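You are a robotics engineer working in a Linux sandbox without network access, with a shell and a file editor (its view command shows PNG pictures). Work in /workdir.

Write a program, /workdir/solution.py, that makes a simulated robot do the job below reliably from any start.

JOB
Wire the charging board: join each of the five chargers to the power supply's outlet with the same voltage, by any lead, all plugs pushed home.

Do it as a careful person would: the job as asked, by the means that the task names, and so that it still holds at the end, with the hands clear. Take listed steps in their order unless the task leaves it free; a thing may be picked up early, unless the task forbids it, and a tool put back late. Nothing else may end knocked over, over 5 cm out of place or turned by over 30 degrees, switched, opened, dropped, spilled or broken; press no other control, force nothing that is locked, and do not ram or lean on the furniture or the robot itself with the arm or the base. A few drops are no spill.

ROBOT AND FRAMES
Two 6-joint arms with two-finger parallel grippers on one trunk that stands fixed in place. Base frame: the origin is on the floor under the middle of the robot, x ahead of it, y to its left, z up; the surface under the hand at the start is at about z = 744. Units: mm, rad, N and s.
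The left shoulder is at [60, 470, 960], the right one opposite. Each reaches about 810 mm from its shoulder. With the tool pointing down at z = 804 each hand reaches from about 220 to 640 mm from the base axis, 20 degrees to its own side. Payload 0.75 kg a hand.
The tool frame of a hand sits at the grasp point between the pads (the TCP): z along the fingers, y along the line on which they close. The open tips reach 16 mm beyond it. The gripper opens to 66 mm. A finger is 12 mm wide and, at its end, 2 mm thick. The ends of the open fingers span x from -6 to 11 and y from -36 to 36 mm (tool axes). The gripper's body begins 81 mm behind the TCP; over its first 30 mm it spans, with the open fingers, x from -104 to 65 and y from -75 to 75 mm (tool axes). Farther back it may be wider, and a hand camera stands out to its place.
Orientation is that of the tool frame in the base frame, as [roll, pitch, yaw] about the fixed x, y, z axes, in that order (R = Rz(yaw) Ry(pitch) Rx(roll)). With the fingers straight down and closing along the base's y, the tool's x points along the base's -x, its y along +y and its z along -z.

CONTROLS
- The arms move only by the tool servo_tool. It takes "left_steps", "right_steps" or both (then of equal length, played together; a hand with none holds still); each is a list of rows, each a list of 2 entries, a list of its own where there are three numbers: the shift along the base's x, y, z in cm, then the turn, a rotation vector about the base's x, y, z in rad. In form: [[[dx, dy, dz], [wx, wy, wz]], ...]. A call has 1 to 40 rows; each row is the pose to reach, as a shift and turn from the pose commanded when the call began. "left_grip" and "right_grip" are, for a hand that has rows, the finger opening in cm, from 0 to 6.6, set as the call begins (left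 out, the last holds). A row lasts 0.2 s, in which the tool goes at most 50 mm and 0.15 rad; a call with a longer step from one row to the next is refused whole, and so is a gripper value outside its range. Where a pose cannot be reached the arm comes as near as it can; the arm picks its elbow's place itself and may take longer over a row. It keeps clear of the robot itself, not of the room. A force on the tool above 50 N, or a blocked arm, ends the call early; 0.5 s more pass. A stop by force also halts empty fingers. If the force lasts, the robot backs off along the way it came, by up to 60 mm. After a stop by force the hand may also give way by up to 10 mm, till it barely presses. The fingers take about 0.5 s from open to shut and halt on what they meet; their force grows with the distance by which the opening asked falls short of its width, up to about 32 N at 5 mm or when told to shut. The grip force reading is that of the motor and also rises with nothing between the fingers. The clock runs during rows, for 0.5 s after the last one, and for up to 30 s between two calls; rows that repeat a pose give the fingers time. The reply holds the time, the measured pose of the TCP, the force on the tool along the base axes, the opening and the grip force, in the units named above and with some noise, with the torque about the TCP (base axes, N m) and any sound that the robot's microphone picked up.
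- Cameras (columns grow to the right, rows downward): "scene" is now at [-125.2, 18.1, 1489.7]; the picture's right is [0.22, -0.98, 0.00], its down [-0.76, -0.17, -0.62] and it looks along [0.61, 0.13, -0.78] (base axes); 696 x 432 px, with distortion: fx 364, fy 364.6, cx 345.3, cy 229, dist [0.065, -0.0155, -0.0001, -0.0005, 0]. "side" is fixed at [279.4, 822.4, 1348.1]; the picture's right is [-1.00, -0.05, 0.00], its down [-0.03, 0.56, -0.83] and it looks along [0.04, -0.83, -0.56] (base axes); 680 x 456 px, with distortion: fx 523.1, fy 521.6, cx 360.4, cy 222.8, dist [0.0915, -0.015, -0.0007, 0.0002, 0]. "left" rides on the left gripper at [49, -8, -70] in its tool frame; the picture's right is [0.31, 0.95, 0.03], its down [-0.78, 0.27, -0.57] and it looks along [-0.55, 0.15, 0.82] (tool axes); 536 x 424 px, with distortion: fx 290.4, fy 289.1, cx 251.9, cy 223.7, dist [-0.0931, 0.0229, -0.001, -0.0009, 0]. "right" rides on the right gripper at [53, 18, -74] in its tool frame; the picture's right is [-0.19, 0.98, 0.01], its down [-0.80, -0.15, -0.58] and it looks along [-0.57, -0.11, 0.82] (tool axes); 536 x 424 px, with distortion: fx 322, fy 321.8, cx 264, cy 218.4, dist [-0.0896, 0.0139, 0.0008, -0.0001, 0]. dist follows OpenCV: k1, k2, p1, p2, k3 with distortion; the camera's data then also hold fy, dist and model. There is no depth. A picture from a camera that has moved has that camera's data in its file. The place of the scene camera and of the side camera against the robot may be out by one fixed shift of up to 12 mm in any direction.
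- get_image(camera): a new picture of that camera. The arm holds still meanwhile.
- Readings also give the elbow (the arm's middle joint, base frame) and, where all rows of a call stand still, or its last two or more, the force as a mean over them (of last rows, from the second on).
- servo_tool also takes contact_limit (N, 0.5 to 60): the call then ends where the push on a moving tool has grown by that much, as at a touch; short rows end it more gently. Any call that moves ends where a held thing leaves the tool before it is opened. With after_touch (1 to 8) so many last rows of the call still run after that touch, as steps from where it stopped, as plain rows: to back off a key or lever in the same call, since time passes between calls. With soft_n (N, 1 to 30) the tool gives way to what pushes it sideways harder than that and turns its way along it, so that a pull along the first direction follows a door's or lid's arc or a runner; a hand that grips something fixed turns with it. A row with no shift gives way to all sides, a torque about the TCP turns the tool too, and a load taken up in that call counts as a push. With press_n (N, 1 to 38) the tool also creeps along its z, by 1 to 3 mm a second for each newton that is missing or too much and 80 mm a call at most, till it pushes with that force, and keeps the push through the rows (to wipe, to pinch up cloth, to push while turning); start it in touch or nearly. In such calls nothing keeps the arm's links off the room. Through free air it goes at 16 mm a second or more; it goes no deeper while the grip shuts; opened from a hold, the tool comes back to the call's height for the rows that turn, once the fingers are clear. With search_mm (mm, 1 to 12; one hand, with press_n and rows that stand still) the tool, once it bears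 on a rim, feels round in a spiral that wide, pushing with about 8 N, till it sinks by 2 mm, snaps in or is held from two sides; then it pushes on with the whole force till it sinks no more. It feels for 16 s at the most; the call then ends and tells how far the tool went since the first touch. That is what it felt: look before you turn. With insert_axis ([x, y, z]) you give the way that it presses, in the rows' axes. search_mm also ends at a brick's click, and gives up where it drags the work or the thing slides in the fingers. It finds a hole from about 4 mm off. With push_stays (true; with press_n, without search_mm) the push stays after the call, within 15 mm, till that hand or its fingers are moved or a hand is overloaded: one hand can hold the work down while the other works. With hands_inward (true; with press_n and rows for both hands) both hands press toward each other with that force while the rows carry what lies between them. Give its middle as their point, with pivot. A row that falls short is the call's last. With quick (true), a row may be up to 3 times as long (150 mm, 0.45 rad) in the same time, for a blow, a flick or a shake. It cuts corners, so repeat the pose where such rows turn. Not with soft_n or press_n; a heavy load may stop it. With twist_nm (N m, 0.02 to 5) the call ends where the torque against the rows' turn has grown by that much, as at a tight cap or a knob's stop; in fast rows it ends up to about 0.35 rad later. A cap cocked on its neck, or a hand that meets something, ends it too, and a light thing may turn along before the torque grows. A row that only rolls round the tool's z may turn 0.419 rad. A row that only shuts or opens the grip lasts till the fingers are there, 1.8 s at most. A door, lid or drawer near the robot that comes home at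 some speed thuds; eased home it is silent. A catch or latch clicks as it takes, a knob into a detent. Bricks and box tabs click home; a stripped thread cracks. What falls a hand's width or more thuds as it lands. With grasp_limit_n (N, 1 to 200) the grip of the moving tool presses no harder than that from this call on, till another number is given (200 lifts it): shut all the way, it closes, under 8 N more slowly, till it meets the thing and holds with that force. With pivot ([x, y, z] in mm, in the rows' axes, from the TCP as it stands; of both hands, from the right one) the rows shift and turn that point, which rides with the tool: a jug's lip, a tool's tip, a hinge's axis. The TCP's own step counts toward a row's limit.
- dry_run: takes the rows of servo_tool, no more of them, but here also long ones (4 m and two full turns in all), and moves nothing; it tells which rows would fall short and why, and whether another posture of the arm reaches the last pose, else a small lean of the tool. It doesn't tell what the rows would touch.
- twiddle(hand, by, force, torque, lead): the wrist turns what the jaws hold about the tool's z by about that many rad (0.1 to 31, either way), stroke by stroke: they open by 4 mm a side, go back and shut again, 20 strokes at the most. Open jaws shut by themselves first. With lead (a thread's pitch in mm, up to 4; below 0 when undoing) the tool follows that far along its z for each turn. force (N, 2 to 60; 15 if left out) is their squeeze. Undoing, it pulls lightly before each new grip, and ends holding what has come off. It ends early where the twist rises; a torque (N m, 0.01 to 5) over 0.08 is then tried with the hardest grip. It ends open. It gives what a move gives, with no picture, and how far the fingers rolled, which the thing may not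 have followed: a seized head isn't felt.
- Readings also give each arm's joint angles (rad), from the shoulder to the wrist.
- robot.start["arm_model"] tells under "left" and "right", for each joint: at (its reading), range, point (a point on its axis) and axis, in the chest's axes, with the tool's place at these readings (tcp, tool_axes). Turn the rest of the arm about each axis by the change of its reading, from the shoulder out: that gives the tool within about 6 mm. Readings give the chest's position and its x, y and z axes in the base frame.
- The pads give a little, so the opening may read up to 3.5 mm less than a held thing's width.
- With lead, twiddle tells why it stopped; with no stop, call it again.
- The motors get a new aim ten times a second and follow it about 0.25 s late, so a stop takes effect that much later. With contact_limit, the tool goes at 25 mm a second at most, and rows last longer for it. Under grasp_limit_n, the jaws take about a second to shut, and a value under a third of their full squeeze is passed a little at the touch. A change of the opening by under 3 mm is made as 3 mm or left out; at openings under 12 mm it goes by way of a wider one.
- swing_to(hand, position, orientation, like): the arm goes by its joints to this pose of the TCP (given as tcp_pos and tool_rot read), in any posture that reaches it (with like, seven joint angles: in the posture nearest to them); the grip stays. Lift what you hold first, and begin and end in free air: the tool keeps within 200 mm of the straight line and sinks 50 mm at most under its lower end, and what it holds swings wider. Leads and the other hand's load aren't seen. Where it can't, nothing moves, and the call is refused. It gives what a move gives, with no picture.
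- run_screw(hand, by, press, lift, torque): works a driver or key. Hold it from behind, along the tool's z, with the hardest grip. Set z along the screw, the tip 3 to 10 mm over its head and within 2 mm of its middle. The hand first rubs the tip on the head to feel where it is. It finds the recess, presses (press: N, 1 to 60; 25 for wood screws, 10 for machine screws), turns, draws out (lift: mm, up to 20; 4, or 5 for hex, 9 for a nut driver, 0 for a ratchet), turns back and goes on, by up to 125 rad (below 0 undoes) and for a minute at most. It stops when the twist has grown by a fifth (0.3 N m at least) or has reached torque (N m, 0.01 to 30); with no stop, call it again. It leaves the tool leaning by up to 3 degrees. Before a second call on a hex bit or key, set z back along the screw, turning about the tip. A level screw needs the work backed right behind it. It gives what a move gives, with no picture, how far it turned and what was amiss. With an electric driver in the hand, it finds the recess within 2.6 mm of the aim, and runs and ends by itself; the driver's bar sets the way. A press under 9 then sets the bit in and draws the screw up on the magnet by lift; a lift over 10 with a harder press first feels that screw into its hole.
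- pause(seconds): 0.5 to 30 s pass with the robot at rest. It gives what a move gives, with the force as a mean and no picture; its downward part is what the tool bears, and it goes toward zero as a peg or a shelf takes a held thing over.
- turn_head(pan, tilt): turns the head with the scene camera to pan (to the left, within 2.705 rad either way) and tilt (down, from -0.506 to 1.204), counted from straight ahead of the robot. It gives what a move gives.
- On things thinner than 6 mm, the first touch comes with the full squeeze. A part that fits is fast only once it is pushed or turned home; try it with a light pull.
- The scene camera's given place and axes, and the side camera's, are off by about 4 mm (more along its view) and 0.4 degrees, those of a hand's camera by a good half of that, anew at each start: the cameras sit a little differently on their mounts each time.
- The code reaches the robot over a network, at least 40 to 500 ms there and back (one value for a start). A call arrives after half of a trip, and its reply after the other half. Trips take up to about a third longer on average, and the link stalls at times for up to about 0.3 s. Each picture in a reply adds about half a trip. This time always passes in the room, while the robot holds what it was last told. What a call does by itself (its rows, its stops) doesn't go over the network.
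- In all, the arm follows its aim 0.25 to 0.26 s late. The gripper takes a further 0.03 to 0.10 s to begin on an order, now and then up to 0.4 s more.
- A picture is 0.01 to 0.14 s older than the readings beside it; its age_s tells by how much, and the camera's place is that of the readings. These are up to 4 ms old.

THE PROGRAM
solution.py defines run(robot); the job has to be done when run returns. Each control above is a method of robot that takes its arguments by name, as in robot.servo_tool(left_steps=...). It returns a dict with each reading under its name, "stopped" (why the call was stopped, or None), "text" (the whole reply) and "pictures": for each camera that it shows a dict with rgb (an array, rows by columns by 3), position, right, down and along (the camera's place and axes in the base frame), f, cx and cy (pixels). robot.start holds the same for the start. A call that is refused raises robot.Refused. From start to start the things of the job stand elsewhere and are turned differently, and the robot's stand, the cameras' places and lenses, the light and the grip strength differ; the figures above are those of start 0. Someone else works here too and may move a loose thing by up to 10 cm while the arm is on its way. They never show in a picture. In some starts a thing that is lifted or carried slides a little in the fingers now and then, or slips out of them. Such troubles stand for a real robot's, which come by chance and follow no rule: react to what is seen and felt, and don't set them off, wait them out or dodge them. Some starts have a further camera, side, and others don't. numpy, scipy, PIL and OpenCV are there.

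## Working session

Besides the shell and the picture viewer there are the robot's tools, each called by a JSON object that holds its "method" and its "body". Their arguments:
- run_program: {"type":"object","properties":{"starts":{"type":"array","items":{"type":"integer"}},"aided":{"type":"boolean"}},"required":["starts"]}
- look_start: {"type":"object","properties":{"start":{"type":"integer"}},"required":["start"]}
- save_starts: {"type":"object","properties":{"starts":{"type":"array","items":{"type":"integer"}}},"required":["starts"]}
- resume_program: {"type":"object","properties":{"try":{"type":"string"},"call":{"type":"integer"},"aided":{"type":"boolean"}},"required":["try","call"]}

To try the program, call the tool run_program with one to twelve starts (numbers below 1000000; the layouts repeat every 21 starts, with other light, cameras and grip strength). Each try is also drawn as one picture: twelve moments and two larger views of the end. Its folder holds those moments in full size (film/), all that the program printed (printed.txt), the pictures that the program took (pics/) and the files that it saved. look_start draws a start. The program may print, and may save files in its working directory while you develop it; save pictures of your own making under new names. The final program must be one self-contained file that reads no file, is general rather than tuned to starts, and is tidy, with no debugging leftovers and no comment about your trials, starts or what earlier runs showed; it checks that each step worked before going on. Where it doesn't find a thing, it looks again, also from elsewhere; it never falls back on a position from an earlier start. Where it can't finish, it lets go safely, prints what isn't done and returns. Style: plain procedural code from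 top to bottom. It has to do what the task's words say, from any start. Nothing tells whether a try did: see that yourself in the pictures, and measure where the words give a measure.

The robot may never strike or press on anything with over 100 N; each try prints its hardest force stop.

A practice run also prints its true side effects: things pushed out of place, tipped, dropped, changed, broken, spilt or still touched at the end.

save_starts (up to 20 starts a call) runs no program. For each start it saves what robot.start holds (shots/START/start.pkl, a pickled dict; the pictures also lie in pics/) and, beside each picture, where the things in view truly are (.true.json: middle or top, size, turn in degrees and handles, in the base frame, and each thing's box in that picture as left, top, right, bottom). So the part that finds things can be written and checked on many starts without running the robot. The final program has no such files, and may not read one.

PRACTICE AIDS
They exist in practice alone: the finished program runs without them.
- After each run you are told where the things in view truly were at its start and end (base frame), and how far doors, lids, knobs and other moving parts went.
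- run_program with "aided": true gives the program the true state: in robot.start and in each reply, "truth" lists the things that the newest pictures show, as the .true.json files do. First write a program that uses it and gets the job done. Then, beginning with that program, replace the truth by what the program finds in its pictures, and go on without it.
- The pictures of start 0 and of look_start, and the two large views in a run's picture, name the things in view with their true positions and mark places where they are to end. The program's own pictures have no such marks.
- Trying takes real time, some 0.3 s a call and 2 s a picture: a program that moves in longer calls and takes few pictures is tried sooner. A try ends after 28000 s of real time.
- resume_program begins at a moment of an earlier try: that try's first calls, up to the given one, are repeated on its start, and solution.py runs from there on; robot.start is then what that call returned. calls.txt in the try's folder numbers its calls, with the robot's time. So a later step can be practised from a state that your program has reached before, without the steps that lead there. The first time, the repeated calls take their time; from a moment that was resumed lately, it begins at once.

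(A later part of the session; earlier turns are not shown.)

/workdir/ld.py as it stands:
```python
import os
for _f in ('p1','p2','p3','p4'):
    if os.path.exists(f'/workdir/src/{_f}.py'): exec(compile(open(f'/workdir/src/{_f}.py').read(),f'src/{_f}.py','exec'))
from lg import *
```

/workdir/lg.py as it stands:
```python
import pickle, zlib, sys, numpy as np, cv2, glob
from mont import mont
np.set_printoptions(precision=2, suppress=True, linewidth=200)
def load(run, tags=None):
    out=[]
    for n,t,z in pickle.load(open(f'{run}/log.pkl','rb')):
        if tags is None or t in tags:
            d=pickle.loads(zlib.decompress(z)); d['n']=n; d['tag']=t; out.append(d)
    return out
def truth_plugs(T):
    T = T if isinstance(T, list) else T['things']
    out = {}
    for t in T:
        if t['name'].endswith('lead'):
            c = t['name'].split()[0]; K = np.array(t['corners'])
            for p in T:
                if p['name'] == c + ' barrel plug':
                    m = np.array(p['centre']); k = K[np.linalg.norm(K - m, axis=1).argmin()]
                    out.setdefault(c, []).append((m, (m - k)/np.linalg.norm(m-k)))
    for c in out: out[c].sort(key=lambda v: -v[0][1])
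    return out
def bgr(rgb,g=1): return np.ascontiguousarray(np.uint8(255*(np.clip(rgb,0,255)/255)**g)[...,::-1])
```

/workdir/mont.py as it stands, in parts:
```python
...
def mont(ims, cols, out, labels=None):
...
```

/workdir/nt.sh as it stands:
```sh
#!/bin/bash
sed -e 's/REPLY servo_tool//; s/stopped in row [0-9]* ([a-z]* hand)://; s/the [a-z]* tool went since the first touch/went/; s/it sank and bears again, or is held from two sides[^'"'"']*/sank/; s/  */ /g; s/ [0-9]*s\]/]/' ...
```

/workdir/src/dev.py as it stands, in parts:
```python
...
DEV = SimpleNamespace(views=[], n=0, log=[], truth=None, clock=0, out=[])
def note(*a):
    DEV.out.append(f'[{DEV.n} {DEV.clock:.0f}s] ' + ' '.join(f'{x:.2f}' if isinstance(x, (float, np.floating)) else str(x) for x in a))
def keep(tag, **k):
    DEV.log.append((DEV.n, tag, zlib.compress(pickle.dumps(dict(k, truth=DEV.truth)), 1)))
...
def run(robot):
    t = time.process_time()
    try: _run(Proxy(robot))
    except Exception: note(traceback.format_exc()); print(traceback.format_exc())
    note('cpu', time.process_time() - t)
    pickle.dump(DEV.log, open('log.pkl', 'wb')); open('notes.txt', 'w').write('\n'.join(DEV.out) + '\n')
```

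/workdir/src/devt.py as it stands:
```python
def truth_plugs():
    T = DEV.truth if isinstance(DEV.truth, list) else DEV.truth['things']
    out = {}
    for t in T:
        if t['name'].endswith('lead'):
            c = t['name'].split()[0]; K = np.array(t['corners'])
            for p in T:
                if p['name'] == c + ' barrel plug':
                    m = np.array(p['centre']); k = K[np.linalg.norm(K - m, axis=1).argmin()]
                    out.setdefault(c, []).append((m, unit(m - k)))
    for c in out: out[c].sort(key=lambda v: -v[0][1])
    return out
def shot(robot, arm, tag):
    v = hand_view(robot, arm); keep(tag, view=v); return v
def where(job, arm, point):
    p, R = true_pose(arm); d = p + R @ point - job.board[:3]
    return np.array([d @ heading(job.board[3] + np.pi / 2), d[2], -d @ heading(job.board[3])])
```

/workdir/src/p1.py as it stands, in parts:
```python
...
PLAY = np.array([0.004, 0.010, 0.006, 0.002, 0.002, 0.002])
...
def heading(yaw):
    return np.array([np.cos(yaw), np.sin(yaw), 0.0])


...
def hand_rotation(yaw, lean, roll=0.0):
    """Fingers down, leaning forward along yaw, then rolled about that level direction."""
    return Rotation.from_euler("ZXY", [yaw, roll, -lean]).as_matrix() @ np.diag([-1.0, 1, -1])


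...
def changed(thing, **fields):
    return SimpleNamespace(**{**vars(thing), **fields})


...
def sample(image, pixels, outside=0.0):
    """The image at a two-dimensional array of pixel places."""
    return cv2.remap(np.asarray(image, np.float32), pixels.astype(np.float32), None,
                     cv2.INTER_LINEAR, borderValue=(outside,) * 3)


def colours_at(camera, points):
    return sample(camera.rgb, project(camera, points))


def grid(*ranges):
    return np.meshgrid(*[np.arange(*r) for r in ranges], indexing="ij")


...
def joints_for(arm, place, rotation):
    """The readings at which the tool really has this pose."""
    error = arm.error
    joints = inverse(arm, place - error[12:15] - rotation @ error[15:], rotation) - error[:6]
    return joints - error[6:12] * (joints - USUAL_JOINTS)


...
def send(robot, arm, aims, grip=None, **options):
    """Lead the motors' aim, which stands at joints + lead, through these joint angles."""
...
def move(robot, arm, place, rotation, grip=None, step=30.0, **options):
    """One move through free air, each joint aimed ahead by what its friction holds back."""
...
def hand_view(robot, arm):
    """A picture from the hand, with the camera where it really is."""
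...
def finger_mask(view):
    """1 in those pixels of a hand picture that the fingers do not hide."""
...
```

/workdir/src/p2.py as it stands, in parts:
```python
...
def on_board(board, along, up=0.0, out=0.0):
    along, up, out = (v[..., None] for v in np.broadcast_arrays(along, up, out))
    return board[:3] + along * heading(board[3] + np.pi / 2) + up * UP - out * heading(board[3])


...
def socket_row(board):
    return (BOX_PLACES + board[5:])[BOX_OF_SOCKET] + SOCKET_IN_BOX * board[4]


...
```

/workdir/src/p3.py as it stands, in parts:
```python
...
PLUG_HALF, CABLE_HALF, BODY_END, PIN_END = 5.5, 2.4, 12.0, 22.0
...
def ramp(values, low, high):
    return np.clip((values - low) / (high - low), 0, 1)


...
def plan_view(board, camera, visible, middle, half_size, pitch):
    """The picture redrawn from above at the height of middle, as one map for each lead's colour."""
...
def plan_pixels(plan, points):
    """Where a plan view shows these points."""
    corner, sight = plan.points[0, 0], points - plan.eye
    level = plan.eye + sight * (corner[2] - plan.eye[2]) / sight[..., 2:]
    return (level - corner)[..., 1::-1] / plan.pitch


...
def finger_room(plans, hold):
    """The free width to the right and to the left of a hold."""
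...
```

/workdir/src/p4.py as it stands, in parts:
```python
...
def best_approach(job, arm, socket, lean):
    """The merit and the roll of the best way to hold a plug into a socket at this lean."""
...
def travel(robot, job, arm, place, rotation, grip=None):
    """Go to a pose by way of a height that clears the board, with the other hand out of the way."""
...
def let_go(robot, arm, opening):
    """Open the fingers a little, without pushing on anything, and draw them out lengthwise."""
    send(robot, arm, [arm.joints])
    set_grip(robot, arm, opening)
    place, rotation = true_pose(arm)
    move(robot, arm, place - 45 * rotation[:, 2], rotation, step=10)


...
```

View /workdir/v/m.png

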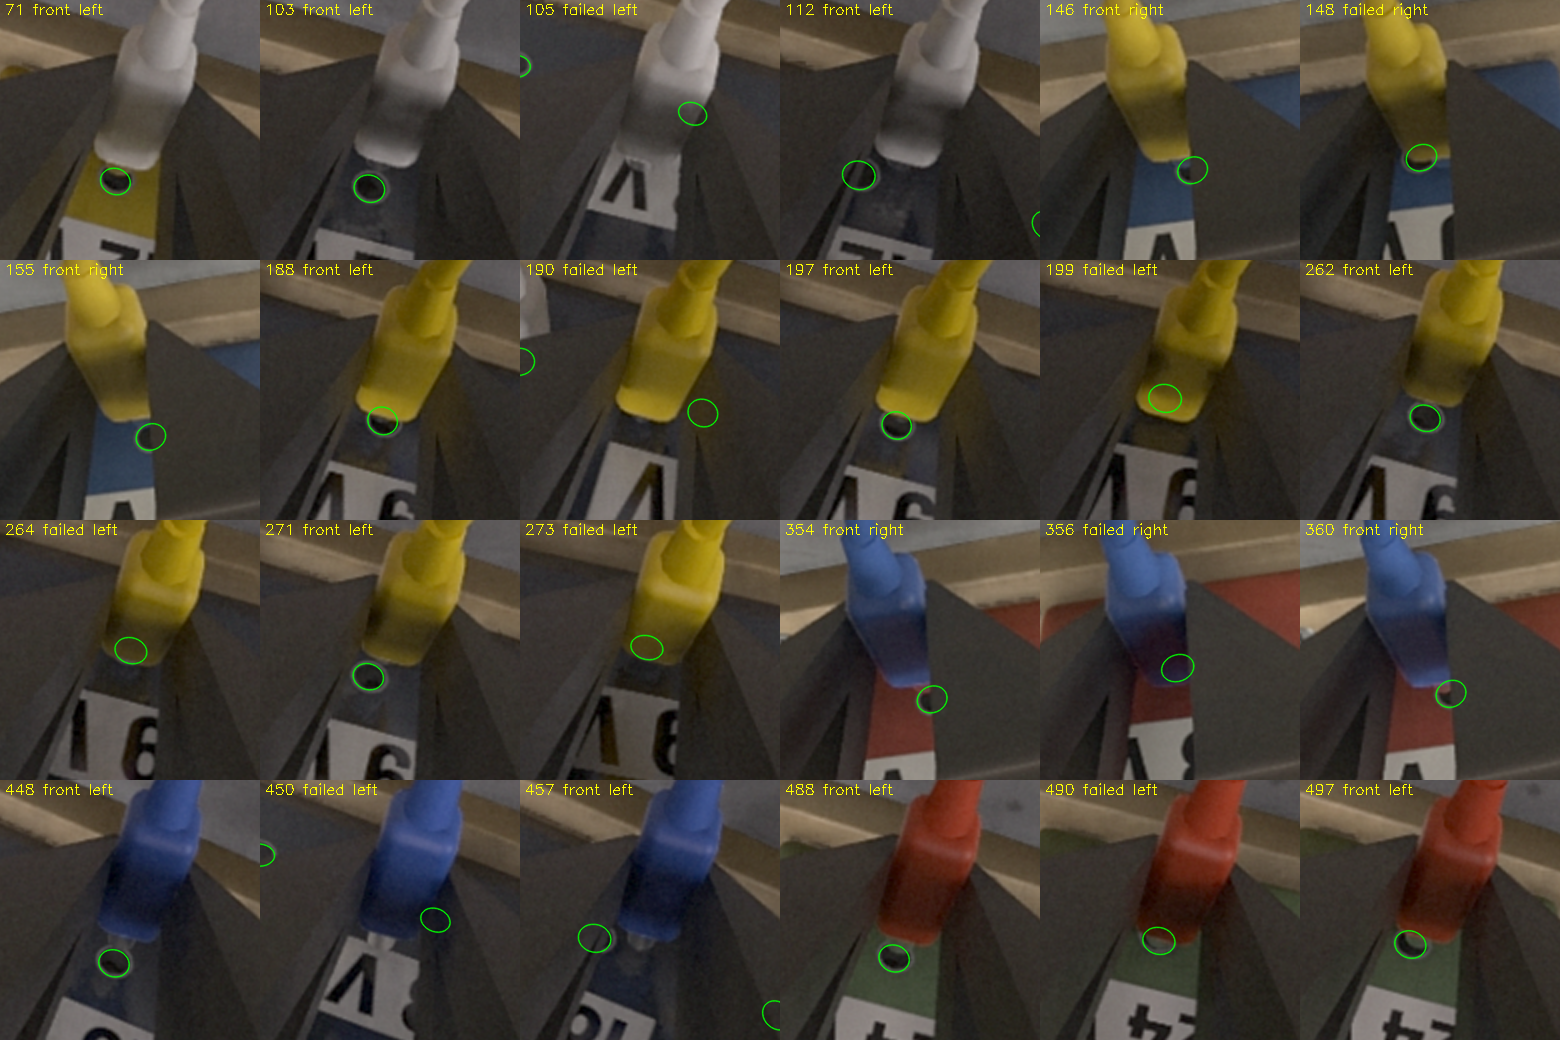

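```bash
cd /workdir && cat > src/x1.py <<'E'
def plug_in(robot, job, hold, socket):
    arm, board = hold.grip.arm, job.board
    along = socket_row(board)[socket]
    tip = hold.centre + PIN_END * board[4] * hold.axis
    rotation = hand_rotation(board[3], np.arcsin(hold.axis[2]),
                             best_approach(job, arm, socket, hold.grip.lean)[1])
    def at(o, out): return on_board(board, along + o[0], o[1], out) - rotation @ tip
    def W(): return where(job, arm, tip) - [along, 0, 0]
    def slide(o, a, b, n):
        q = np.array([joints_for(arm, at(o, v), rotation) for v in np.linspace(a, b, n + 1)])
        lead = np.clip(arm.lead + PLAY * (q[-1] - q[0]) / 0.0008, -PLAY, PLAY)
        return send(robot, arm, list(q[1:] + lead))
    travel(robot, job, arm, at((0, 0), 16), rotation)
    offs = [(0, 0), (1.5, 0), (-1.5, 0), (0, 1.5), (0, -1.5), (3, 0), (-3, 0), (0, 3), (0, -3), (0, 0)]
    for k, o in enumerate(offs):
        move(robot, arm, at(o, 14), rotation, step=6); w0 = W()
        move(robot, arm, at(o, 8), rotation, step=3); w1 = W()
        move(robot, arm, at(o, 3), rotation, step=3); w2 = W(); f0 = arm.force
        if k in (0, 9): keep('front', view=hand_view(robot, arm))
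        slide(o, 3, -5, 4); w3 = W()
        note('try', o, w0, w1, w2, '->', w3, arm.force - f0)
        if k < 9:
            slide(o, -5, 6, 3)
    if w3[2] < -2:
        for d in range(5, 24, 3):
            r = slide(o, -d, -d - 3, 2)
            note('push', d + 3, W(), arm.force - f0, arm.opening)
            if 'heard: snap' in r['text']:
                let_go(robot, arm, 17 * board[4])
                keep('after', view=hand_view(robot, arm), socket=socket, lead=hold.lead, board=board)
                if len(job.seated) >= 3: raise RuntimeError('done')
                return True
            if arm.stopped: break
    keep('failed', view=hand_view(robot, arm))
    slide(o, W()[2], 16, 6)
    DEV.fails = getattr(DEV, 'fails', 0) + 1
    if DEV.fails > 1: raise RuntimeError('done')
    return False
_ov = overview
def overview(robot, job):
    DEV.k = getattr(DEV, 'k', 0) + 1
    if DEV.k > 6: raise RuntimeError('done')
    _ov(robot, job)
E
sed -i 's/except Exception: note(traceback.format_exc()); print(traceback.format_exc())/except Exception as e:\n        if str(e) != "done": note(traceback.format_exc()); print(traceback.format_exc())/' src/dev.py
./mk.sh src/p1.py src/p2.py src/p3.py src/p4.py src/x1.py src/devt.py src/dev.py; ./nt.sh runs/012_start13 150 | head -70
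```

```text
[47] board [540.95 -35.77 781.47 -0.06 1. ] shift [-0.07 -6.99 0. ] [10, 9, 4, 6, 8, 12, 10, 8, 7, 13, 8, 5, 5, 7, 9, 11, 10, 5]
[48] ---- PLUG blue to 0 [211.15 -29.52 129.96] yaw 1.05 score 1.02
[55] fit 0.92 moved [-4.16 -1.74 0.12] dyaw 0.13 pitch -0.00
[55] hold left direct False behind 30 room [12. 12.] lean 0.40 roll -0.00 flip 0 merit 0.00
[60] closed 3.80 [-22.06 0. 24.45] lateral 0.11 [-1.69 1.3 0.51]
[63] lay at [220. -29.52 85. ] 0
[73] ---- PLUG blue to 0 [222.44 -29.52 78.57] yaw 1.05 score 1.00
[80] fit 0.91 moved [-6.12 -3.44 0.97] dyaw 0.09 pitch -0.02
[80] hold left direct True behind 1 room [12. 12.] lean 0.40 roll -0.00 flip 0 merit 0.00
[85] closed 10.10 [ 3.5 -0. 12.19] lateral -0.57 [-1.04 0.47 1.13]
[95] front [ 0.94 -1.56 5.21] 10.10 [-0.4 0.5 -3.5]
[97] ['went: [14.8, -1.7, -6.2]']
[97] pushed [ -2.3 -3.6 -13.56] 9.90 [-17.42 5.94 1.83]
[99] [' the force on the tool passed its limit at 64 N (the readings are ']
[104] front [-1.05 1.42 2.67] 10.10 [ 2. -1.6 1. ]
[106] ['went: [0.3, -0.8, -1.0]']
[106] pushed [ -0.99 -4.07 -14.03] 10.10 [-16.17 2.75 1.77]
[108] [' the force on the tool passed its limit at 50 N (the readings are ']
[108] lay at [265. -29.52 100. ] 0
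[118] ---- PLUG blue to 0 [271.96 -29.52 87.74] yaw 0.87 score 1.07
[125] fit 0.92 moved [-11.21 -5.78 4.45] dyaw 0.12 pitch 0.12
[125] hold left direct True behind 6 room [12. 12.] lean 0.40 roll 0.00 flip 0 merit 0.00
[131] closed 10.10 [-2.55 -0. 13.69] lateral -0.06 [-0.51 0.58 2.15]
[141] front [ 1.24 -1.49 5.11] 10.10 [ 0.7 0.2 -3.1]
[143] ['went: [3.8, -0.7, 4.3]']
[143] pushed [-2. 6.53 -2.61] 10.10 [-16.26 5.13 -0.49]
[150] front [ 0.27 -1.23 4.45] 10.10 [ 3.3 -2.6 -0.2]
[152] [' the force on the tool passed its limit at 51 N (the readings are ', 'went: [16.3, -6.0, -0.5]']
[152] pushed [ -3.55 -5.41 -18.87] 10.10 [-15.94 5.8 0.74]
[154] lay at [250. -29.52 145. ] 0
[164] ---- PLUG blue to 0 [263.81 -29.52 121.29] yaw 0.87 score 1.04
[171] fit 0.92 moved [-7.42 -2.72 1.66] dyaw -0.08 pitch -0.02
[171] hold left direct False behind 38 room [12. 12.] lean 0.40 roll 0.00 flip 0 merit 0.00
[177] closed 1.70 [-21.74 -0. 22.05] lateral 1.16 [-0.28 1.17 5.05]
[180] lay at [220. -29.52 100. ] 0
[190] ---- PLUG blue to 0 [223.93 -29.52 86.68] yaw 0.70 score 1.02
[197] fit 0.91 moved [-8.05 -2.92 2.07] dyaw 0.02 pitch -0.04
[197] hold left direct False behind 30 room [12. 12.] lean 0.40 roll 0.00 flip 0 merit 0.00
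[202] closed 1.70 [-20.13 -0. 21.12] lateral -0.11 [-1.81 1.55 0.29]
[205] lay at [175. -29.52 115. ] 0
[215] ---- PLUG blue to 0 [189.83 -29.52 118.58] yaw 1.22 score 1.00
[222] fit 0.92 moved [-3.91 -1.17 0.64] dyaw 0.07 pitch -0.01
[222] hold left direct True behind 1 room [12. 12.] lean 0.40 roll -0.00 flip 0 merit 0.00
[227] closed 10.10 [ 3.29 -0. 12.73] lateral -0.20 [ 0.79 -1.98 7.38]
[237] front [-0.41 0.43 4.03] 10.10 [-1.4 1.6 -3.5]
[239] ['went: [2.9, -0.4, 2.5]']
[239] pushed [-2.14 5.84 -1.19] 10.10 [-15.68 4.69 1.49]
[245] front [-0.06 0.04 3.44] 10.10 [-5.9 4.3 2. ]
[247] [' the force on the tool passed its limit at 52 N (the readings are ', 'went: [11.6, -2.4, -6.1]']
[247] pushed [ -5.04 -10.34 -12.48] 10.10 [-16.62 5.75 1.24]
[249] lay at [220. -29.52 85. ] 0
[259] ---- PLUG blue to 0 [231.31 -29.52 65.11] yaw 0.52 score 0.99
[266] fit 0.93 moved [-11.69 -3.27 3.68] dyaw 0.21 pitch 0.10
[266] hold left direct False behind 30 room [12. 12.] lean 0.40 roll -0.00 flip 0 merit 0.00
[272] closed 2.50 [-22.74 0. 20.79] lateral 1.37 [ 0.45 -2.34 8.55]
[275] lay at [175. -29.52 70. ] 0
[284] ---- PLUG blue to 0 [175.55 -29.52 59.55] yaw 0.52 score 0.98
[291] fit 0.93 moved [-6.6 -1.83 1.36] dyaw -0.01 pitch 0.02
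[291] hold left direct False behind 30 room [12. 12.] lean 0.40 roll -0.00 flip 0 merit 0.00
[297] closed 2.90 [-22.28 0. 23.59] lateral 2.36 [ 0.46 -0.55 4.95]
[300] lay at [220. -29.52 85. ] 0
[309] ---- PLUG blue to 0 [222.69 -29.52 74.58] yaw 0.35 score 0.89
[316] fit 0.92 moved [-9.98 -1.33 2.61] dyaw 0.13 pitch 0.06
[316] hold left direct False behind 30 room [12. 12.] lean 0.40 roll -0.00 flip 0 merit 0.00
[322] closed 1.90 [-23.19 0. 22.55] lateral 1.63 [-3.47 3.71 7.27]
[325] lay at [175. -29.52 100. ] 0
[334] ---- PLUG blue to 0 [179.76 -29.52 87.87] yaw 0.35 score 0.92
[341] fit 0.93 moved [-10.35 -2.69 3.4 ] dyaw 0.02 pitch 0.10
[341] hold left direct False behind 30 room [12. 12.] lean 0.40 roll 0.00 flip 0 merit 0.00
[347] closed 2.10 [-22.92 0. 21.49] lateral 1.11 [-0.06 0.37 5.7 ]
```

{"method": "run_program", "body": {"starts": [0,13,1], "aided": true}}

```text
start 0: the program ran to its end; ended at 676 s after 426 calls; force stops 0; side effects: none; picture: runs/013_start0/film.png
truly, at the start (base frame, mm): black lead middle [324.0, 22.0, 747.0]; black barrel plug middle [289.0, 219.0, 750.0], turned -37.0 degrees; black barrel plug middle [309.0, -176.0, 750.0], turned -121.0 degrees; red lead middle [381.0, 137.0, 747.0]; red barrel plug middle [389.0, 356.0, 750.0], turned -7.0 degrees; red barrel plug middle [382.0, -81.0, 750.0], turned 26.0 degrees; white lead middle [423.0, 122.0, 747.0]; white barrel plug middle [422.0, 341.0, 750.0], turned -166.0 degrees; white barrel plug middle [424.0, -97.0, 750.0], turned 25.0 degrees; blue lead middle [383.0, 150.0, 748.0]; blue barrel plug middle [332.0, 360.0, 750.0], turned -117.0 degrees; blue barrel plug middle [404.0, -63.0, 750.0], turned -76.0 degrees; yellow lead middle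 [442.0, 3.0, 747.0]; yellow barrel plug middle [474.0, 217.0, 750.0], turned -151.0 degrees; yellow barrel plug middle [399.0, -208.0, 750.0], turned -27.0 degrees; insert box middle [301.0, -313.0, 765.0], turned -87.0 degrees
truly, at the end (base frame, mm): black lead middle [324.0, 22.0, 747.0]; black barrel plug middle [290.0, 220.0, 750.0], turned -52.0 degrees; black barrel plug middle [309.0, -178.0, 750.0], turned -122.0 degrees; red lead middle [383.0, 137.0, 747.0]; red barrel plug middle [389.0, 356.0, 750.0], turned -103.0 degrees; red barrel plug middle [390.0, -82.0, 750.0], turned 56.0 degrees; white lead middle [405.0, 189.0, 760.0]; white barrel plug middle [503.0, 316.0, 778.0], turned -156.0 degrees; white barrel plug middle [503.0, 66.0, 779.0], turned -114.0 degrees; blue lead middle [385.0, 150.0, 748.0]; blue barrel plug middle [332.0, 360.0, 750.0], turned -128.0 degrees; blue barrel plug middle [404.0, -63.0, 750.0], turned -70.0 degrees; yellow lead middle [389.0, -40.0, 755.0]; yellow barrel plug middle [446.0, 139.0, 752.0], turned 47.0 degrees; yellow barrel plug middle [501.0, -158.0, 779.0], turned 96.0 degrees; left case latch middle [543.0, -568.0, 986.0], turned to 85.0 degrees (shut 0.0, open 85.0)
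truly, parts that move: left case latch turns from 0 (shut) to 85 (open) degrees: 85 at the start, 85 to 85 on the way, 85 at the end

start 13: the program ran to its end; ended at 591 s after 308 calls; force stops 0; side effects: none; picture: runs/013_start13/film.png
truly, at the start (base frame, mm): black lead middle [300.0, 34.0, 750.0]; black barrel plug middle [359.0, 236.0, 752.0], turned 138.0 degrees; black barrel plug middle [347.0, -157.0, 753.0], turned -60.0 degrees; red lead middle [329.0, -72.0, 749.0]; red barrel plug middle [358.0, 141.0, 752.0], turned -45.0 degrees; red barrel plug middle [283.0, -285.0, 752.0], turned 38.0 degrees; white lead middle [432.0, -170.0, 751.0]; white barrel plug middle [474.0, 39.0, 753.0], turned 69.0 degrees; white barrel plug middle [461.0, -380.0, 752.0], turned 99.0 degrees; blue lead middle [401.0, -28.0, 751.0]; blue barrel plug middle [417.0, 178.0, 753.0], turned 152.0 degrees; blue barrel plug middle [453.0, -233.0, 754.0], turned -72.0 degrees; yellow lead middle [434.0, -125.0, 750.0]; yellow barrel plug middle [422.0, 68.0, 752.0], turned -164.0 degrees; yellow barrel plug middle [378.0, -312.0, 753.0], turned -180.0 degrees; insert box middle [307.0, -372.0, 767.0], turned -109.0 degrees
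truly, at the end (base frame, mm): black lead middle [300.0, 36.0, 750.0]; black barrel plug middle [358.0, 238.0, 752.0], turned 121.0 degrees; black barrel plug middle [347.0, -157.0, 753.0], turned -61.0 degrees; red lead middle [320.0, -60.0, 749.0]; red barrel plug middle [336.0, 158.0, 752.0], turned -99.0 degrees; red barrel plug middle [285.0, -276.0, 752.0], turned 16.0 degrees; white lead middle [432.0, -170.0, 751.0]; white barrel plug middle [473.0, 40.0, 753.0], turned 69.0 degrees; white barrel plug middle [460.0, -380.0, 752.0], turned 114.0 degrees; blue lead middle [435.0, 87.0, 762.0]; blue barrel plug middle [539.0, 210.0, 781.0], turned -163.0 degrees; blue barrel plug middle [522.0, -38.0, 781.0], turned 85.0 degrees; yellow lead middle [432.0, -122.0, 750.0]; yellow barrel plug middle [436.0, 79.0, 752.0], turned -178.0 degrees; yellow barrel plug middle [378.0, -313.0, 753.0], turned 180.0 degrees; insert box middle [364.0, -554.0, 767.0], turned -99.0 degrees

start 1: the program ran to its end; ended at 352 s after 233 calls; force stops 0; side effects: dc blue lead a is still touched; picture: runs/013_start1/film.png
truly, at the start (base frame, mm): black lead middle [296.0, -135.0, 743.0]; black barrel plug middle [258.0, 78.0, 747.0], turned -128.0 degrees; black barrel plug middle [276.0, -351.0, 747.0], turned -117.0 degrees; red lead middle [386.0, -152.0, 744.0]; red barrel plug middle [339.0, 54.0, 747.0], turned 167.0 degrees; red barrel plug middle [363.0, -339.0, 747.0], turned -149.0 degrees; white lead middle [415.0, -206.0, 745.0]; white barrel plug middle [373.0, -24.0, 747.0], turned 144.0 degrees; white barrel plug middle [405.0, -415.0, 747.0], turned -44.0 degrees; blue lead middle [428.0, -94.0, 743.0]; blue barrel plug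 middle [413.0, 126.0, 747.0], turned 170.0 degrees; blue barrel plug middle [443.0, -314.0, 747.0], turned 32.0 degrees; yellow lead middle [499.0, -222.0, 743.0]; yellow barrel plug middle [458.0, -8.0, 747.0], turned -110.0 degrees; yellow barrel plug middle [486.0, -439.0, 747.0], turned 26.0 degrees; insert box middle [316.0, -454.0, 762.0], turned -45.0 degrees
truly, at the end (base frame, mm): black lead middle [296.0, -135.0, 743.0]; black barrel plug middle [258.0, 78.0, 747.0], turned -128.0 degrees; black barrel plug middle [276.0, -351.0, 747.0], turned -117.0 degrees; red lead middle [386.0, -149.0, 744.0]; red barrel plug middle [337.0, 59.0, 747.0], turned 161.0 degrees; red barrel plug middle [364.0, -342.0, 747.0], turned -145.0 degrees; white lead middle [409.0, -203.0, 743.0]; white barrel plug middle [376.0, 1.0, 747.0], turned -96.0 degrees; white barrel plug middle [404.0, -416.0, 747.0], turned -48.0 degrees; blue lead middle [416.0, -21.0, 753.0]; blue barrel plug middle [490.0, 138.0, 774.0], turned -20.0 degrees; blue barrel plug middle [459.0, -230.0, 747.0], turned -75.0 degrees; yellow lead middle [438.0, -170.0, 746.0]; yellow barrel plug middle [417.0, 49.0, 747.0], turned 99.0 degrees; yellow barrel plug middle [478.0, -386.0, 747.0], turned 96.0 degrees; keyhole plate middle [476.0, 341.0, 774.0], turned -179.0 degrees
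```

```bash
cd /workdir && ./nt.sh runs/013_start0 170; ./nt.sh runs/013_start1 170
```

```text
[47] board [519.18 60.92 782.8 -0.02 1. ] shift [ 7.12 -3.57 0. ] [12, 9, 5, 4, 8, 8, 11, 11, 3, 11, 3, 5, 7, 7, 10, 11, 7]
[48] ---- PLUG white to 0 [270.74 -29.4 97.03] yaw 1.57 score 1.05
[55] fit 0.72 moved [ 2. 5.61 -0.59] dyaw -0.01 pitch -0.00
[55] hold left direct True behind 1 room [12. 12.] lean 0.40 roll -0.00 flip 0 merit -0.01
[60] closed 9.90 [ 3.51 0. 12.95] lateral 0.58 [-4.36 1.17 7.17]
[70] try (0, 0) [ 0.65 -0.87 14.77] [-1.56 -0.52 8.52] [-0.25 0.59 3.02] -> [ 0.2 0.09 -2.31] [-6.2 0.5 3.8]
[75] try (1.5, 0) [ 3.07 -0.93 11.79] [0.79 0.56 9.48] [ 0.67 -0.39 3.88] -> [-0.03 -0.11 -2.33] [-6. 0.1 4.9]
[80] try (-1.5, 0) [-0.07 -0.03 12.04] [-1.6 0.8 9.31] [-2.25 -0.52 3.08] -> [ 0.06 -0.21 -2.41] [-4.4 -0.2 5.9]
[85] try (0, 1.5) [ 0.99 1.5 12.45] [-0.17 1.94 9.92] [-0.46 1.63 2.95] -> [-0.08 -0. -1.96] [-3.7 1.4 3.4]
[90] try (0, -1.5) [ 0.57 -2.55 12.75] [-0.03 -0.34 9.54] [-0.28 -2.67 3.03] -> [ 0.45 -1.73 -1.1 ] [-8.1 1.3 5. ]
[95] try (3, 0) [ 3.54 -0.21 12.63] [3.16 1.23 8.72] [ 1.08 -1.27 4.12] -> [ 3.85 -3.29 -0.42] [-5.3 1.2 1.6]
[100] try (-3, 0) [-1.42 -0. 11.64] [-2.33 1.23 9.4 ] [-4.67 -0.18 3.6 ] -> [-4.67 -3.38 -0.39] [-4.3 1.8 0.3]
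[105] try (0, 3) [ 0.67 1.84 12.07] [-0.98 3.96 10.03] [1.21 2.4 3.36] -> [-0.04 0.07 -1.54] [-4.6 1. 0.6]
[110] try (0, -3) [ 0.46 -3.01 12.26] [-1.26 -2.79 9.39] [-0.16 -2.38 3.36] -> [-0.42 -7.12 -0.41] [-5.1 1. 1. ]
[116] try (0, 0) [ 0.99 -1.26 12.19] [0.5 0.92 9.07] [-1.27 -0.31 3.51] -> [ 0.07 -0.11 -2.33] [-8.2 1.6 3.8]
[117] push 8 [-0.03 0. -3.7 ] [-11.3 2.1 7.7] 9.90
[118] push 11 [-0. -0.18 -4.68] [-14.8 2.5 10.1] 9.90
[119] push 14 [ 0.13 -0.22 -6.98] [-15.8 3.2 11.3] 9.90
[120] ['heard: snap']
[120] push 17 [-0.29 -0.22 -9.4 ] [-18.8 4.2 12.4] 9.90
[124] SEATED 0
[127] ---- PLUG white to 4 [-111.15 -29.4 86.84] yaw -1.40 score 1.05
[134] fit 0.72 moved [-6.47 1.86 1.03] dyaw -0.02 pitch 0.00
[134] hold left direct True behind 1 room [11. 12.] lean 0.40 roll 0.00 flip 0 merit -0.16
[142] closed 9.90 [ 4.23 0. 11.32] lateral 1.31 [ 1.51 -2.01 3.69]
[152] try (0, 0) [ 1.8 -0.29 13.68] [-0.78 -0.6 8.65] [-0.03 -0.12 2.66] -> [-0.48 -0.18 -1.32] [-4.8 3.6 3.2]
[157] try (1.5, 0) [ 2.64 -4.32 13.15] [0.43 2.17 9.71] [1.4 1.87 1.98] -> [ 0.59 -0.57 -1.47] [-4.4 2.9 2.8]
[162] try (-1.5, 0) [-0.15 -4.75 12.94] [-1.04 -1.55 10.8 ] [-3.09 6.49 2.14] -> [-3.66 -2.63 -0.44] [-3. 1.8 -0.3]
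[167] try (0, 1.5) [ 0.7 -3.24 12.4 ] [-0.62 -0.23 10.54] [0.15 5.87 1.3 ] -> [-0.28 1.74 -1.36] [-3.8 1.8 -0.6]
[172] try (0, -1.5) [ 1.83 -4.5 13.35] [-1.65 3.29 9.05] [ 0.16 -1.03 3.36] -> [-2.48 -3.85 -0.68] [-5. 2.2 1.7]
[177] try (3, 0) [ 3.79 -5.05 12.15] [ 2.71 -1.82 11.25] [2. 6.51 0.9 ] -> [ 0.22 1.15 -2.02] [-2.1 -0.1 2.5]
[182] try (-3, 0) [-0.01 -5.64 13.84] [-5.88 2.4 8.39] [-3. 3.64 2.95] -> [-5.19 -1.59 -0.4 ] [-2.1 1. 1. ]
[187] try (0, 3) [ 1.77 -1.66 12.29] [-0.16 2.27 10.43] [-1.91 8.13 2.75] -> [-0.05 0.69 -1.65] [-1.5 2.1 -0.2]
[192] try (0, -3) [ 2.04 -7.59 13.04] [-1.4 0.41 9.11] [-0.27 -1.13 2.7 ] -> [-1.37 -5.38 -0.68] [-3.4 2. 0.5]
[198] try (0, 0) [ 2.11 -5.08 13.27] [-2.47 1.37 9.24] [0.23 4. 2.34] -> [-0.11 0.65 -2.54] [-4. 4.1 3.5]
[199] push 8 [-0.29 0.37 -3.51] [-6.8 6.6 5.5] 9.90
[200] push 11 [-0.04 0.55 -4.26] [-10.3 9. 7.7] 9.90
[201] push 14 [-0.24 0.47 -5.24] [-12.2 9.8 8.8] 9.90
[202] push 17 [-0.37 0.35 -7.2 ] [-15.4 12.9 11.4] 9.90
[203] ['heard: snap']
[203] push 20 [-0.37 0.34 -9.32] [-12. 9.5 9.6] 9.90
[207] SEATED 4
[210] ---- PLUG yellow to 8 [-277.48 -29.4 106.15] yaw -1.92 score 0.90
[218] fit 0.94 moved [-9.41 2.35 -0.67] dyaw -0.11 pitch -0.00
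[218] hold right direct True behind 1 room [12. 12.] lean 0.40 roll -0.15 flip 0 merit -0.35
[226] closed 10.10 [ 3.29 -0. 14.04] lateral -0.16 [ 0.5 -0.69 6.87]
[237] try (0, 0) [-1.47 -1.63 14.94] [ 2.11 -0.5 9.36] [0.31 0.37 2.98] -> [ 0.25 -0.68 -1.74] [-5.2 -1.9 2.5]
[242] try (1.5, 0) [ 0.25 -1.8 12.82] [3.12 2.2 9.31] [ 1.23 -0.11 3.84] -> [ 0.48 -0.93 -2.24] [-7.2 -3.1 3.7]
[247] try (-1.5, 0) [-2.34 -2.17 11.88] [-1.92 2.07 8.47] [ 0.37 -0.3 4.21] -> [ 0.42 -0.76 -0.89] [-2. -1.2 0.8]
[252] try (0, 1.5) [-1.65 -0.08 12.03] [0.39 4.13 8.12] [0.97 1.09 4.56] -> [ 0.47 -0.09 -1.61] [-3.1 -2.5 2.5]
[257] try (0, -1.5) [-1.63 -4.23 12.31] [ 1.76 -0.91 10.04] [-0.17 0.07 3.27] -> [ 0.49 -0.31 -2.21] [-5.7 -3. 3.8]
[262] try (3, 0) [ 1.03 -2.25 11.76] [5.02 1.72 9.46] [3.27 0.67 3.36] -> [ 2.67 -1.27 -0.13] [-7.7 -3.5 4.2]
[267] try (-3, 0) [-4.43 -2.09 11.46] [-1.44 0.09 10.47] [-2.61 2.35 2.6 ] -> [ 0.35 -1.1 -0.94] [-1.9 0.2 0.5]
[272] try (0, 3) [-1.91 0.95 12.06] [0.94 4.27 9.89] [0.11 3.04 3.35] -> [ 0.41 -0.22 -0.88] [-3.5 -2. -0.4]
[277] try (0, -3) [-1.62 -5.06 11.92] [ 0.66 -1.69 9.42] [ 0.55 -1.74 4.51] -> [ 1.88 -6.42 0.17] [-4.4 -0.4 1.1]
[283] try (0, 0) [-1.64 -2.43 11.65] [1.74 1.64 9.05] [0.56 0.69 3.66] -> [ 0.37 -0.18 -1.63] [-3.6 -0.5 3.8]
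[285] lay at [-290. -29.4 70. ] 0
[295] ---- PLUG yellow to 8 [-294.77 -29.4 61.86] yaw -1.92 score 0.90
[302] fit 0.95 moved [-9.83 1.71 0.15] dyaw -0.07 pitch 0.00
[302] hold right direct False behind 30 room [12. 12.] lean 0.28 roll 0.00 flip 3.14 merit -0.43
[308] closed 2.30 [32.93 -0. 4.03] lateral 0.72 [-6.58 -4.31 5.67]
[311] lay at [-245. -29.4 85. ] 0
[321] ---- PLUG yellow to 8 [-245.03 -29.4 78.67] yaw -2.09 score 0.87
[329] fit 0.95 moved [-8.31 0.94 -0.61] dyaw 0.03 pitch 0.00
[329] hold right direct True behind 1 room [12. 12.] lean 0.40 roll 0.00 flip 0 merit -0.66
[336] closed 9.90 [ 2.96 -0. 12.71] lateral -0.18 [-6.94 -6.76 4.68]
[347] try (0, 0) [-3.16 -0.91 14.55] [ 2.69 -0.92 8.8 ] [0.58 0.61 2.11] -> [ 0.43 0.94 -2.23] [-3.8 -2.1 2.7]
[352] try (1.5, 0) [-0.46 -2.19 13.02] [ 2.96 1.77 10.01] [ 1.67 -0.37 3.29] -> [ 0.34 0.72 -2.79] [-6. -3.7 6.4]
[357] try (-1.5, 0) [-3.16 -1.17 11.23] [-0.64 1.38 10.32] [-0.87 0.32 3.22] -> [ 0.49 0.6 -2.02] [-3. -1.9 2. ]
[362] try (0, 1.5) [-1.9 -0.94 12.67] [1.05 3.76 8.68] [1.32 1.3 3.76] -> [ 0.17 0.67 -2.16] [-2.7 -1.2 1.6]
[367] try (0, -1.5) [-2.68 -3.35 11.76] [0.03 0.56 9.14] [ 1.62 -2.22 3.47] -> [ 0.5 0.08 -2.08] [-3.4 -2.7 3.7]
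[372] try (3, 0) [ 1.84 -1.59 12.92] [3.72 2.79 9.04] [ 2.73 -0.95 3.67] -> [ 4.79 -2.72 -0.26] [-5.2 -2.2 1.8]
[377] try (-3, 0) [-4.17 -0.81 11.47] [-1.11 1.55 9.82] [-2.66 0.53 3.02] -> [ 0.19 0.01 -1.62] [-3.4 1.3 2.2]
[382] try (0, 3) [-1.39 0.66 12.81] [0.79 4.84 9.53] [-0.01 2.58 3.3 ] -> [ 0.32 0.58 -1.63] [-3. -1.8 0.9]
[387] try (0, -3) [-1.5 -4.76 12.46] [ 1.53 -2.66 9.74] [ 0.49 -1.63 2.82] -> [ 1.32 -5.68 -0.16] [-3.5 -0.5 2. ]
[393] try (0, 0) [-2.08 -1.95 12.47] [1.11 2.06 8.75] [0.68 0.29 4.33] -> [ 0.53 0.36 -2.51] [-6. -4. 5.9]
[394] push 8 [ 0.28 0.4 -4.25] [-9.4 -6. 8.3] 9.90
[395] push 11 [ 0.61 0.44 -5.17] [-12.3 -7.4 10.3] 9.90
[396] ['heard: snap']
[396] push 14 [ 0.4 0.32 -8.23] [-11.4 -6.4 8.6] 9.90
[400] SEATED 8
[403] ---- PLUG yellow to 3 [117.11 -29.4 72.54] yaw 1.05 score 0.94
[410] fit 0.97 moved [-0.44 3.18 -0.1 ] dyaw 0.13 pitch 0.00
[410] hold left direct False behind 30 room [12. 12.] lean 0.40 roll 0.00 flip 0 merit 0.00
[416] closed 2.60 [-22.95 0. 23.95] lateral -0.16 [-0.53 0.95 6.21]
[419] lay at [ 70. -29.4 70. ] 0
[426] cpu 30.78
[45] board [ 534.31 -112.51 778.02 0.02 1.06] shift [4.37 6.84 0. ] [14, 4, 4, 6, 12, 12, 10, 9, 10, 9, 5, 5, 7, 11, 11, 11, 4]
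[46] ---- PLUG blue to 0 [241.54 -31.4 114.35] yaw 1.57 score 1.15
[53] fit 0.91 moved [-1.22 2.79 0.32] dyaw 0.07 pitch -0.00
[53] hold left direct True behind 1 room [12. 12.] lean 0.40 roll 0.00 flip 0 merit -0.08
[63] closed 11.10 [ 3.91 0. 14.88] lateral 1.46 [-5.05 6.23 3.18]
[74] try (0, 0) [ 1.3 -1.52 15.24] [-1.17 -0.49 9.4 ] [-0.14 0.22 2.63] -> [ 0.08 -0.93 -1.46] [-5. 2.1 3.2]
[79] try (1.5, 0) [ 2.53 -2.53 12.71] [-0.57 1.65 9.73] [2.26 0.68 2.55] -> [ 0.4 -0.48 -0.83] [-2. 3.4 2.3]
[84] try (-1.5, 0) [-0.09 -2.17 12.91] [-3.15 1.97 8.93] [-1.91 0.26 3.06] -> [ 0.52 -0.44 -1.96] [-5.8 3. 2.9]
[89] try (0, 1.5) [ 1.92 -0.56 12.81] [-1.78 3.32 9.83] [0.77 1.64 1.93] -> [ 0.32 -0.23 -0.88] [-3.6 2.4 2.9]
[94] try (0, -1.5) [ 1.18 -4.1 12.84] [-0.91 0.54 9.98] [-0.27 -0.07 2.45] -> [ 0.28 -2.09 -0.34] [-5.9 2.4 4.7]
[99] try (3, 0) [ 4.57 -2.71 12.36] [2. 2.82 9.18] [1.46 0.57 2.69] -> [ 0.68 -0.49 -0.72] [-4.4 2.4 1.1]
[104] try (-3, 0) [-1.15 -3.88 13.69] [-3.75 -0.96 10.3 ] [-3.32 4.24 1.53] -> [-3.78 -3.44 0.75] [-5. 1.7 0.3]
[109] try (0, 3) [ 1.39 -0.34 13.01] [-1.53 5.34 9.34] [0.14 3.02 3.24] -> [ 0.42 -0.14 -0.65] [-3.2 1.3 0.7]
[114] try (0, -3) [ 1.51 -5.14 12.43] [-0.58 -2.47 9.35] [-0.89 -0.74 3.17] -> [-1.11 -7.25 0.68] [-6.2 2.5 -0.2]
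[120] try (0, 0) [ 1.58 -2.89 11.47] [ 0.33 0.22 10.82] [-1.54 2.5 3.16] -> [ 0.4 -0.02 -1.81] [-6.9 2.9 4.9]
[122] lay at [265. -31.4 160. ] 0
[132] ---- PLUG yellow to 0 [104.69 -31.4 73.09] yaw 1.92 score 0.76
[139] fit 0.97 moved [-0.88 2.81 0.71] dyaw -0.01 pitch -0.00
[139] hold left direct False behind 1 room [12. 12.] lean 0.40 roll -0.00 flip 3.14 merit -0.37
[148] closed 11.10 [ 5.49 0. 12.13] lateral 0.66 [-2.16 1.78 3.89]
[151] lay at [160. -31.4 115. ] -0.50
[161] ---- PLUG blue to 0 [266.42 -31.4 157.86] yaw 1.40 score 1.16
[168] fit 0.89 moved [-2.05 1.71 0.91] dyaw 0.06 pitch -0.01
[168] hold left direct True behind 1 room [12. 12.] lean 0.40 roll -0.00 flip 0 merit 0.00
[174] closed 11.10 [ 3.43 0. 12.56] lateral 0.54 [-3.3 3.35 8.17]
[185] try (0, 0) [ 0.89 -1.64 15.74] [-2.41 -0.15 8.71] [-0.35 0.2 2.83] -> [ 0.55 -0.87 -1.38] [-3.9 4.7 2.5]
[190] try (1.5, 0) [ 4.22 -3.35 12.53] [ 1.46 -0.19 9.53] [-0.13 2.2 3.24] -> [ 0.55 -0.45 -1.41] [-4.5 0.5 1.9]
[195] try (-1.5, 0) [-0.23 -2.63 12.85] [-3.76 3.97 8.85] [-0.48 -0.44 2.63] -> [-1.6 -1.6 0.05] [-6.1 3. 3. ]
[200] try (0, 1.5) [ 1.27 -1.7 13.32] [-0.83 4.87 8.54] [-1.55 1.53 3.42] -> [ 0.51 0.46 -1.13] [-4.3 2.8 2.5]
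[205] try (0, -1.5) [ 1.86 -4.66 12.47] [-0.82 -1.04 10.63] [-0.33 0.8 2.55] -> [ 0.21 -0.78 -2.04] [-6.8 2.5 4.4]
[210] try (3, 0) [ 3.88 -2.68 12.3 ] [ 2.41 1.28 10.06] [2.75 2.1 2.83] -> [ 0.85 -0.62 -1.48] [-5. 2.5 2.5]
[215] try (-3, 0) [-1.41 -3.22 12.68] [-2.93 -0.66 10.22] [-4.46 3.41 2.07] -> [-4.74 -4.04 0.45] [-5.4 -0.1 1.5]
[220] try (0, 3) [ 1.24 0.31 11.58] [1.09 3.38 9.78] [-3.05 5.22 4.23] -> [ 0.66 -0.23 -1.3 ] [-3.8 2.7 1.2]
[225] try (0, -3) [ 2.41 -6.1 11.78] [-0.27 -2.9 10.04] [-2.41 -0.06 2.26] -> [-1.8 -5.85 0.63] [-4.1 -0.2 0.6]
[231] try (0, 0) [ 1.82 -3.16 12.47] [ 0.37 1.07 10.34] [-1.74 2.79 2.77] -> [ 0.41 -0.32 -1.89] [-6.2 5.2 2.8]
[233] cpu 23.63
```

```bash
cd /workdir && ./nt.sh runs/013_start13 170 | grep -v "try (-\|try ([13]\|try (0, [-13]"; cat k1.py | head -50; tail -30 runs/013_start13/calls.txt | cut -c1-400
```

```text
[47] board [541.04 -35.5 781.44 -0.06 1. ] shift [-0.07 -6.7 0. ] [10, 9, 4, 7, 8, 12, 9, 8, 7, 12, 8, 5, 5, 7, 9, 11, 10, 6]
[48] ---- PLUG blue to 0 [211.14 -29.52 129.81] yaw 1.05 score 1.02
[55] fit 0.92 moved [-4.49 -1.84 0.11] dyaw 0.13 pitch -0.00
[55] hold left direct False behind 30 room [12. 12.] lean 0.40 roll 0.00 flip 0 merit 0.00
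[60] closed 3.60 [-22.24 0. 24.32] lateral 0.66 [ 0.6 -2.07 9.76]
[63] lay at [220. -29.52 85. ] 0
[72] ---- PLUG blue to 0 [222.15 -29.52 82.41] yaw 1.05 score 1.04
[79] fit 0.92 moved [-5.76 -1.86 0.91] dyaw 0.11 pitch -0.02
[79] hold left direct True behind -1.50 room [12. 12.] lean 0.40 roll 0.00 flip 0 merit 0.00
[84] closed 10.10 [ 5.65 -0. 11.73] lateral -1.36 [-4.18 4.18 0.79]
[94] try (0, 0) [ 1.38 -2.14 14.54] [-0.89 -0.7 8.17] [0.76 0.67 3.66] -> [ 0.1 0.38 -4.04] [-5.2 3.2 3.7]
[140] try (0, 0) [ 0.35 -2.91 12.61] [0.04 0.74 9.75] [-0.55 1.91 2.27] -> [-0.05 -0.02 -3.26] [-3.6 3.5 3.4]
[141] push 8 [-0.11 -0.05 -5.96] [-5.6 4. 3.9] 10.10
[142] ['heard: snap']
[142] push 11 [ 0.09 -0.2 -8.43] [-7.2 3.1 4.6] 10.10
[146] SEATED 0
[149] ---- PLUG blue to 4 [-121.16 -29.52 60.73] yaw -1.57 score 0.88
[156] fit 0.93 moved [-1.22 0.13 0.39] dyaw 0.12 pitch -0.01
[156] hold right direct True behind -1.50 room [ 4.5 12. ] lean 0.40 roll 0.15 flip 0 merit -0.34
[165] closed 10.10 [ 9.08 -0. 17.62] lateral 0.35 [-1.42 -2.12 -0.15]
[168] lay at [-35. -29.52 145. ] 0
[181] ---- PLUG blue to 4 [-48.87 -29.52 153.47] yaw -1.22 score 1.04
[188] fit 0.93 moved [ 0.43 -0.38 0.59] dyaw 0.04 pitch -0.00
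[188] hold left direct False behind 54 room [12. 12.] lean 0.40 roll 0.00 flip 0 merit 0.00
[194] closed 2.30 [-43.99 -0. 33.38] lateral -1.62 [-1.28 2.45 1.87]
[197] lay at [ -5. -29.52 145. ] 0
[206] ---- PLUG blue to 4 [ -4.45 -29.52 148.26] yaw -1.22 score 1.03
[213] fit 0.93 moved [ 1.15 -1.89 -0.25] dyaw 0.07 pitch -0.00
[213] hold left direct False behind 54 room [12. 12.] lean 0.40 roll -0.00 flip 0 merit 0.00
[220] closed 2.90 [-41.84 -0. 33.39] lateral 0.64 [-3.89 7.23 4.95]
[223] lay at [ 40. -29.52 130. ] 0
[232] ---- PLUG blue to 4 [ 46.96 -29.52 127.46] yaw -0.87 score 1.03
[239] fit 0.93 moved [-2.51 0.36 0.22] dyaw 0.02 pitch -0.01
[239] hold left direct True behind 1 room [12. 12.] lean 0.40 roll 0.00 flip 0 merit -0.36
[246] closed 10.10 [ 4.07 -0. 13.29] lateral -2.14 [-0.28 2.26 5.21]
[256] try (0, 0) [ 0.93 -2.1 14.63] [-0.78 -0.56 8.27] [0.41 0.03 2.69] -> [ 0.28 -1.08 -3.1 ] [-3.9 2.8 0.6]
[302] try (0, 0) [ 1.07 -6.68 13.87] [ 0.17 -1.17 9.56] [-1.48 7.44 1.48] -> [ 0.23 -0.78 -3.37] [-2.8 4. 1.9]
[303] push 8 [ 0.1 -0.87 -5.43] [-3.5 4.9 2.3] 10.10
[304] ['heard: snap']
[304] push 11 [ 0.05 -0.94 -8.69] [-5.9 6.7 2.2] 10.10
[308] SEATED 4
[308] cpu 30.77
from geo import *
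from scipy import ndimage as ndi
from b1 import face_pts,SS
JN=[0,1,3,4,5,6]
def chain(m,q):
    R=np.eye(3);t=np.array([0,0,960.]);A=[];P=[]
    for j,a in zip(JN,q):
        ax=np.array(m['axis'][j]);p=np.array(m['point'][j]);ax/=np.linalg.norm(ax)
        A.append(R@ax);P.append(R@p+t)
        Q=cv2.Rodrigues(ax*(a-m['at'][j]))[0]; t=t+R@(p-Q@p); R=R@Q
    return R@m['tcp']+t,R@np.array(m['tool_axes']).T,np.array(A),np.array(P)
if __name__=='__main__':
    d=pickle.load(open('shots/0/start.pkl','rb'))
    L=pickle.load(open('runs/004_start0/log.pkl','rb'))
    for t,h,r,q in L[::2]:
        if h not in('left','right'):continue
        p,R,A,P=chain(d['arm_model'][h],np.array(q[h+'_joint angles'])[JN]); Rr=Rot.from_euler('xyz',q[h+'_tool_rot']).as_matrix()
        c=cam(r['pictures'][h])
        print(p-q[h+'_tcp_pos'],np.degrees(Rot.from_matrix(R@Rr.T).as_rotvec()),Rr.T@(c['p']-q[h+'_tcp_pos']),q[h+'_joint angles'])
    for i in range(3):
      d=pickle.load(open(f'shots/{i}/start.pkl','rb'))
      for h in('left','right'):
        p,R,A,P=chain(d['arm_model'][h],np.zeros(6)); print(h,p,R.ravel(),A.ravel(),P.ravel(),d['chest position'])
279 548.1 s servo_tool
280 549.5 s servo_tool
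281 551.2 s servo_tool
282 552.8 s servo_tool
283 554.4 s servo_tool
284 556.2 s servo_tool
285 557.5 s servo_tool
286 559.3 s servo_tool
287 560.9 s servo_tool
288 562.4 s servo_tool
289 564.1 s servo_tool
290 565.6 s servo_tool
291 567.3 s servo_tool
292 568.8 s servo_tool
293 570.2 s servo_tool
294 571.9 s servo_tool
295 573.2 s servo_tool
296 574.9 s servo_tool
297 576.5 s servo_tool
298 577.9 s servo_tool
299 579.6 s servo_tool
300 581.1 s servo_tool
301 581.5 s get_image
302 583.4 s servo_tool
303 584.8 s servo_tool
304 586.1 s servo_tool
305 587.3 s servo_tool
306 588.8 s servo_tool
307 590.7 s servo_tool
308 591.1 s get_image
```

```bash
cd /workdir && cat > h2.py <<'E'
from ld import *
ims=[];lab=[]
for run,ns in (('runs/013_start13',[55,156,188]),('runs/013_start0',[302,410]),('runs/012_start0',[242,437,739,750,790])):
  for d in load(run,['look']):
    if d['n'] not in ns and not (d['plug'].lead=='black'): continue
    B=d['board']; p=d['fit']
    for v in d['views']:
        pl=plan_view(B,v,finger_mask(v),p.place,(100,100),.5)
        a,s=grid((35,-45,-.4),(30,-30,-.4)); P=p.place+a[...,None]*heading(p.yaw)+s[...,None]*heading(p.yaw+np.pi/2)
        im=bgr(colours_at(v,P),.8); l=sample(pl.colours[...,0],plan_pixels(pl,P))
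        m=cv2.applyColorMap(np.uint8(255*ramp(-l,0,2)),cv2.COLORMAP_JET)
        ims.append(np.hstack([im,m])); lab.append(f"{d['n']} {finger_room([pl],changed(p,half=5.5))}")
mont(ims,6,'v/m.png',lab)
E
python3 h2.py
```

```text
(no output)
```

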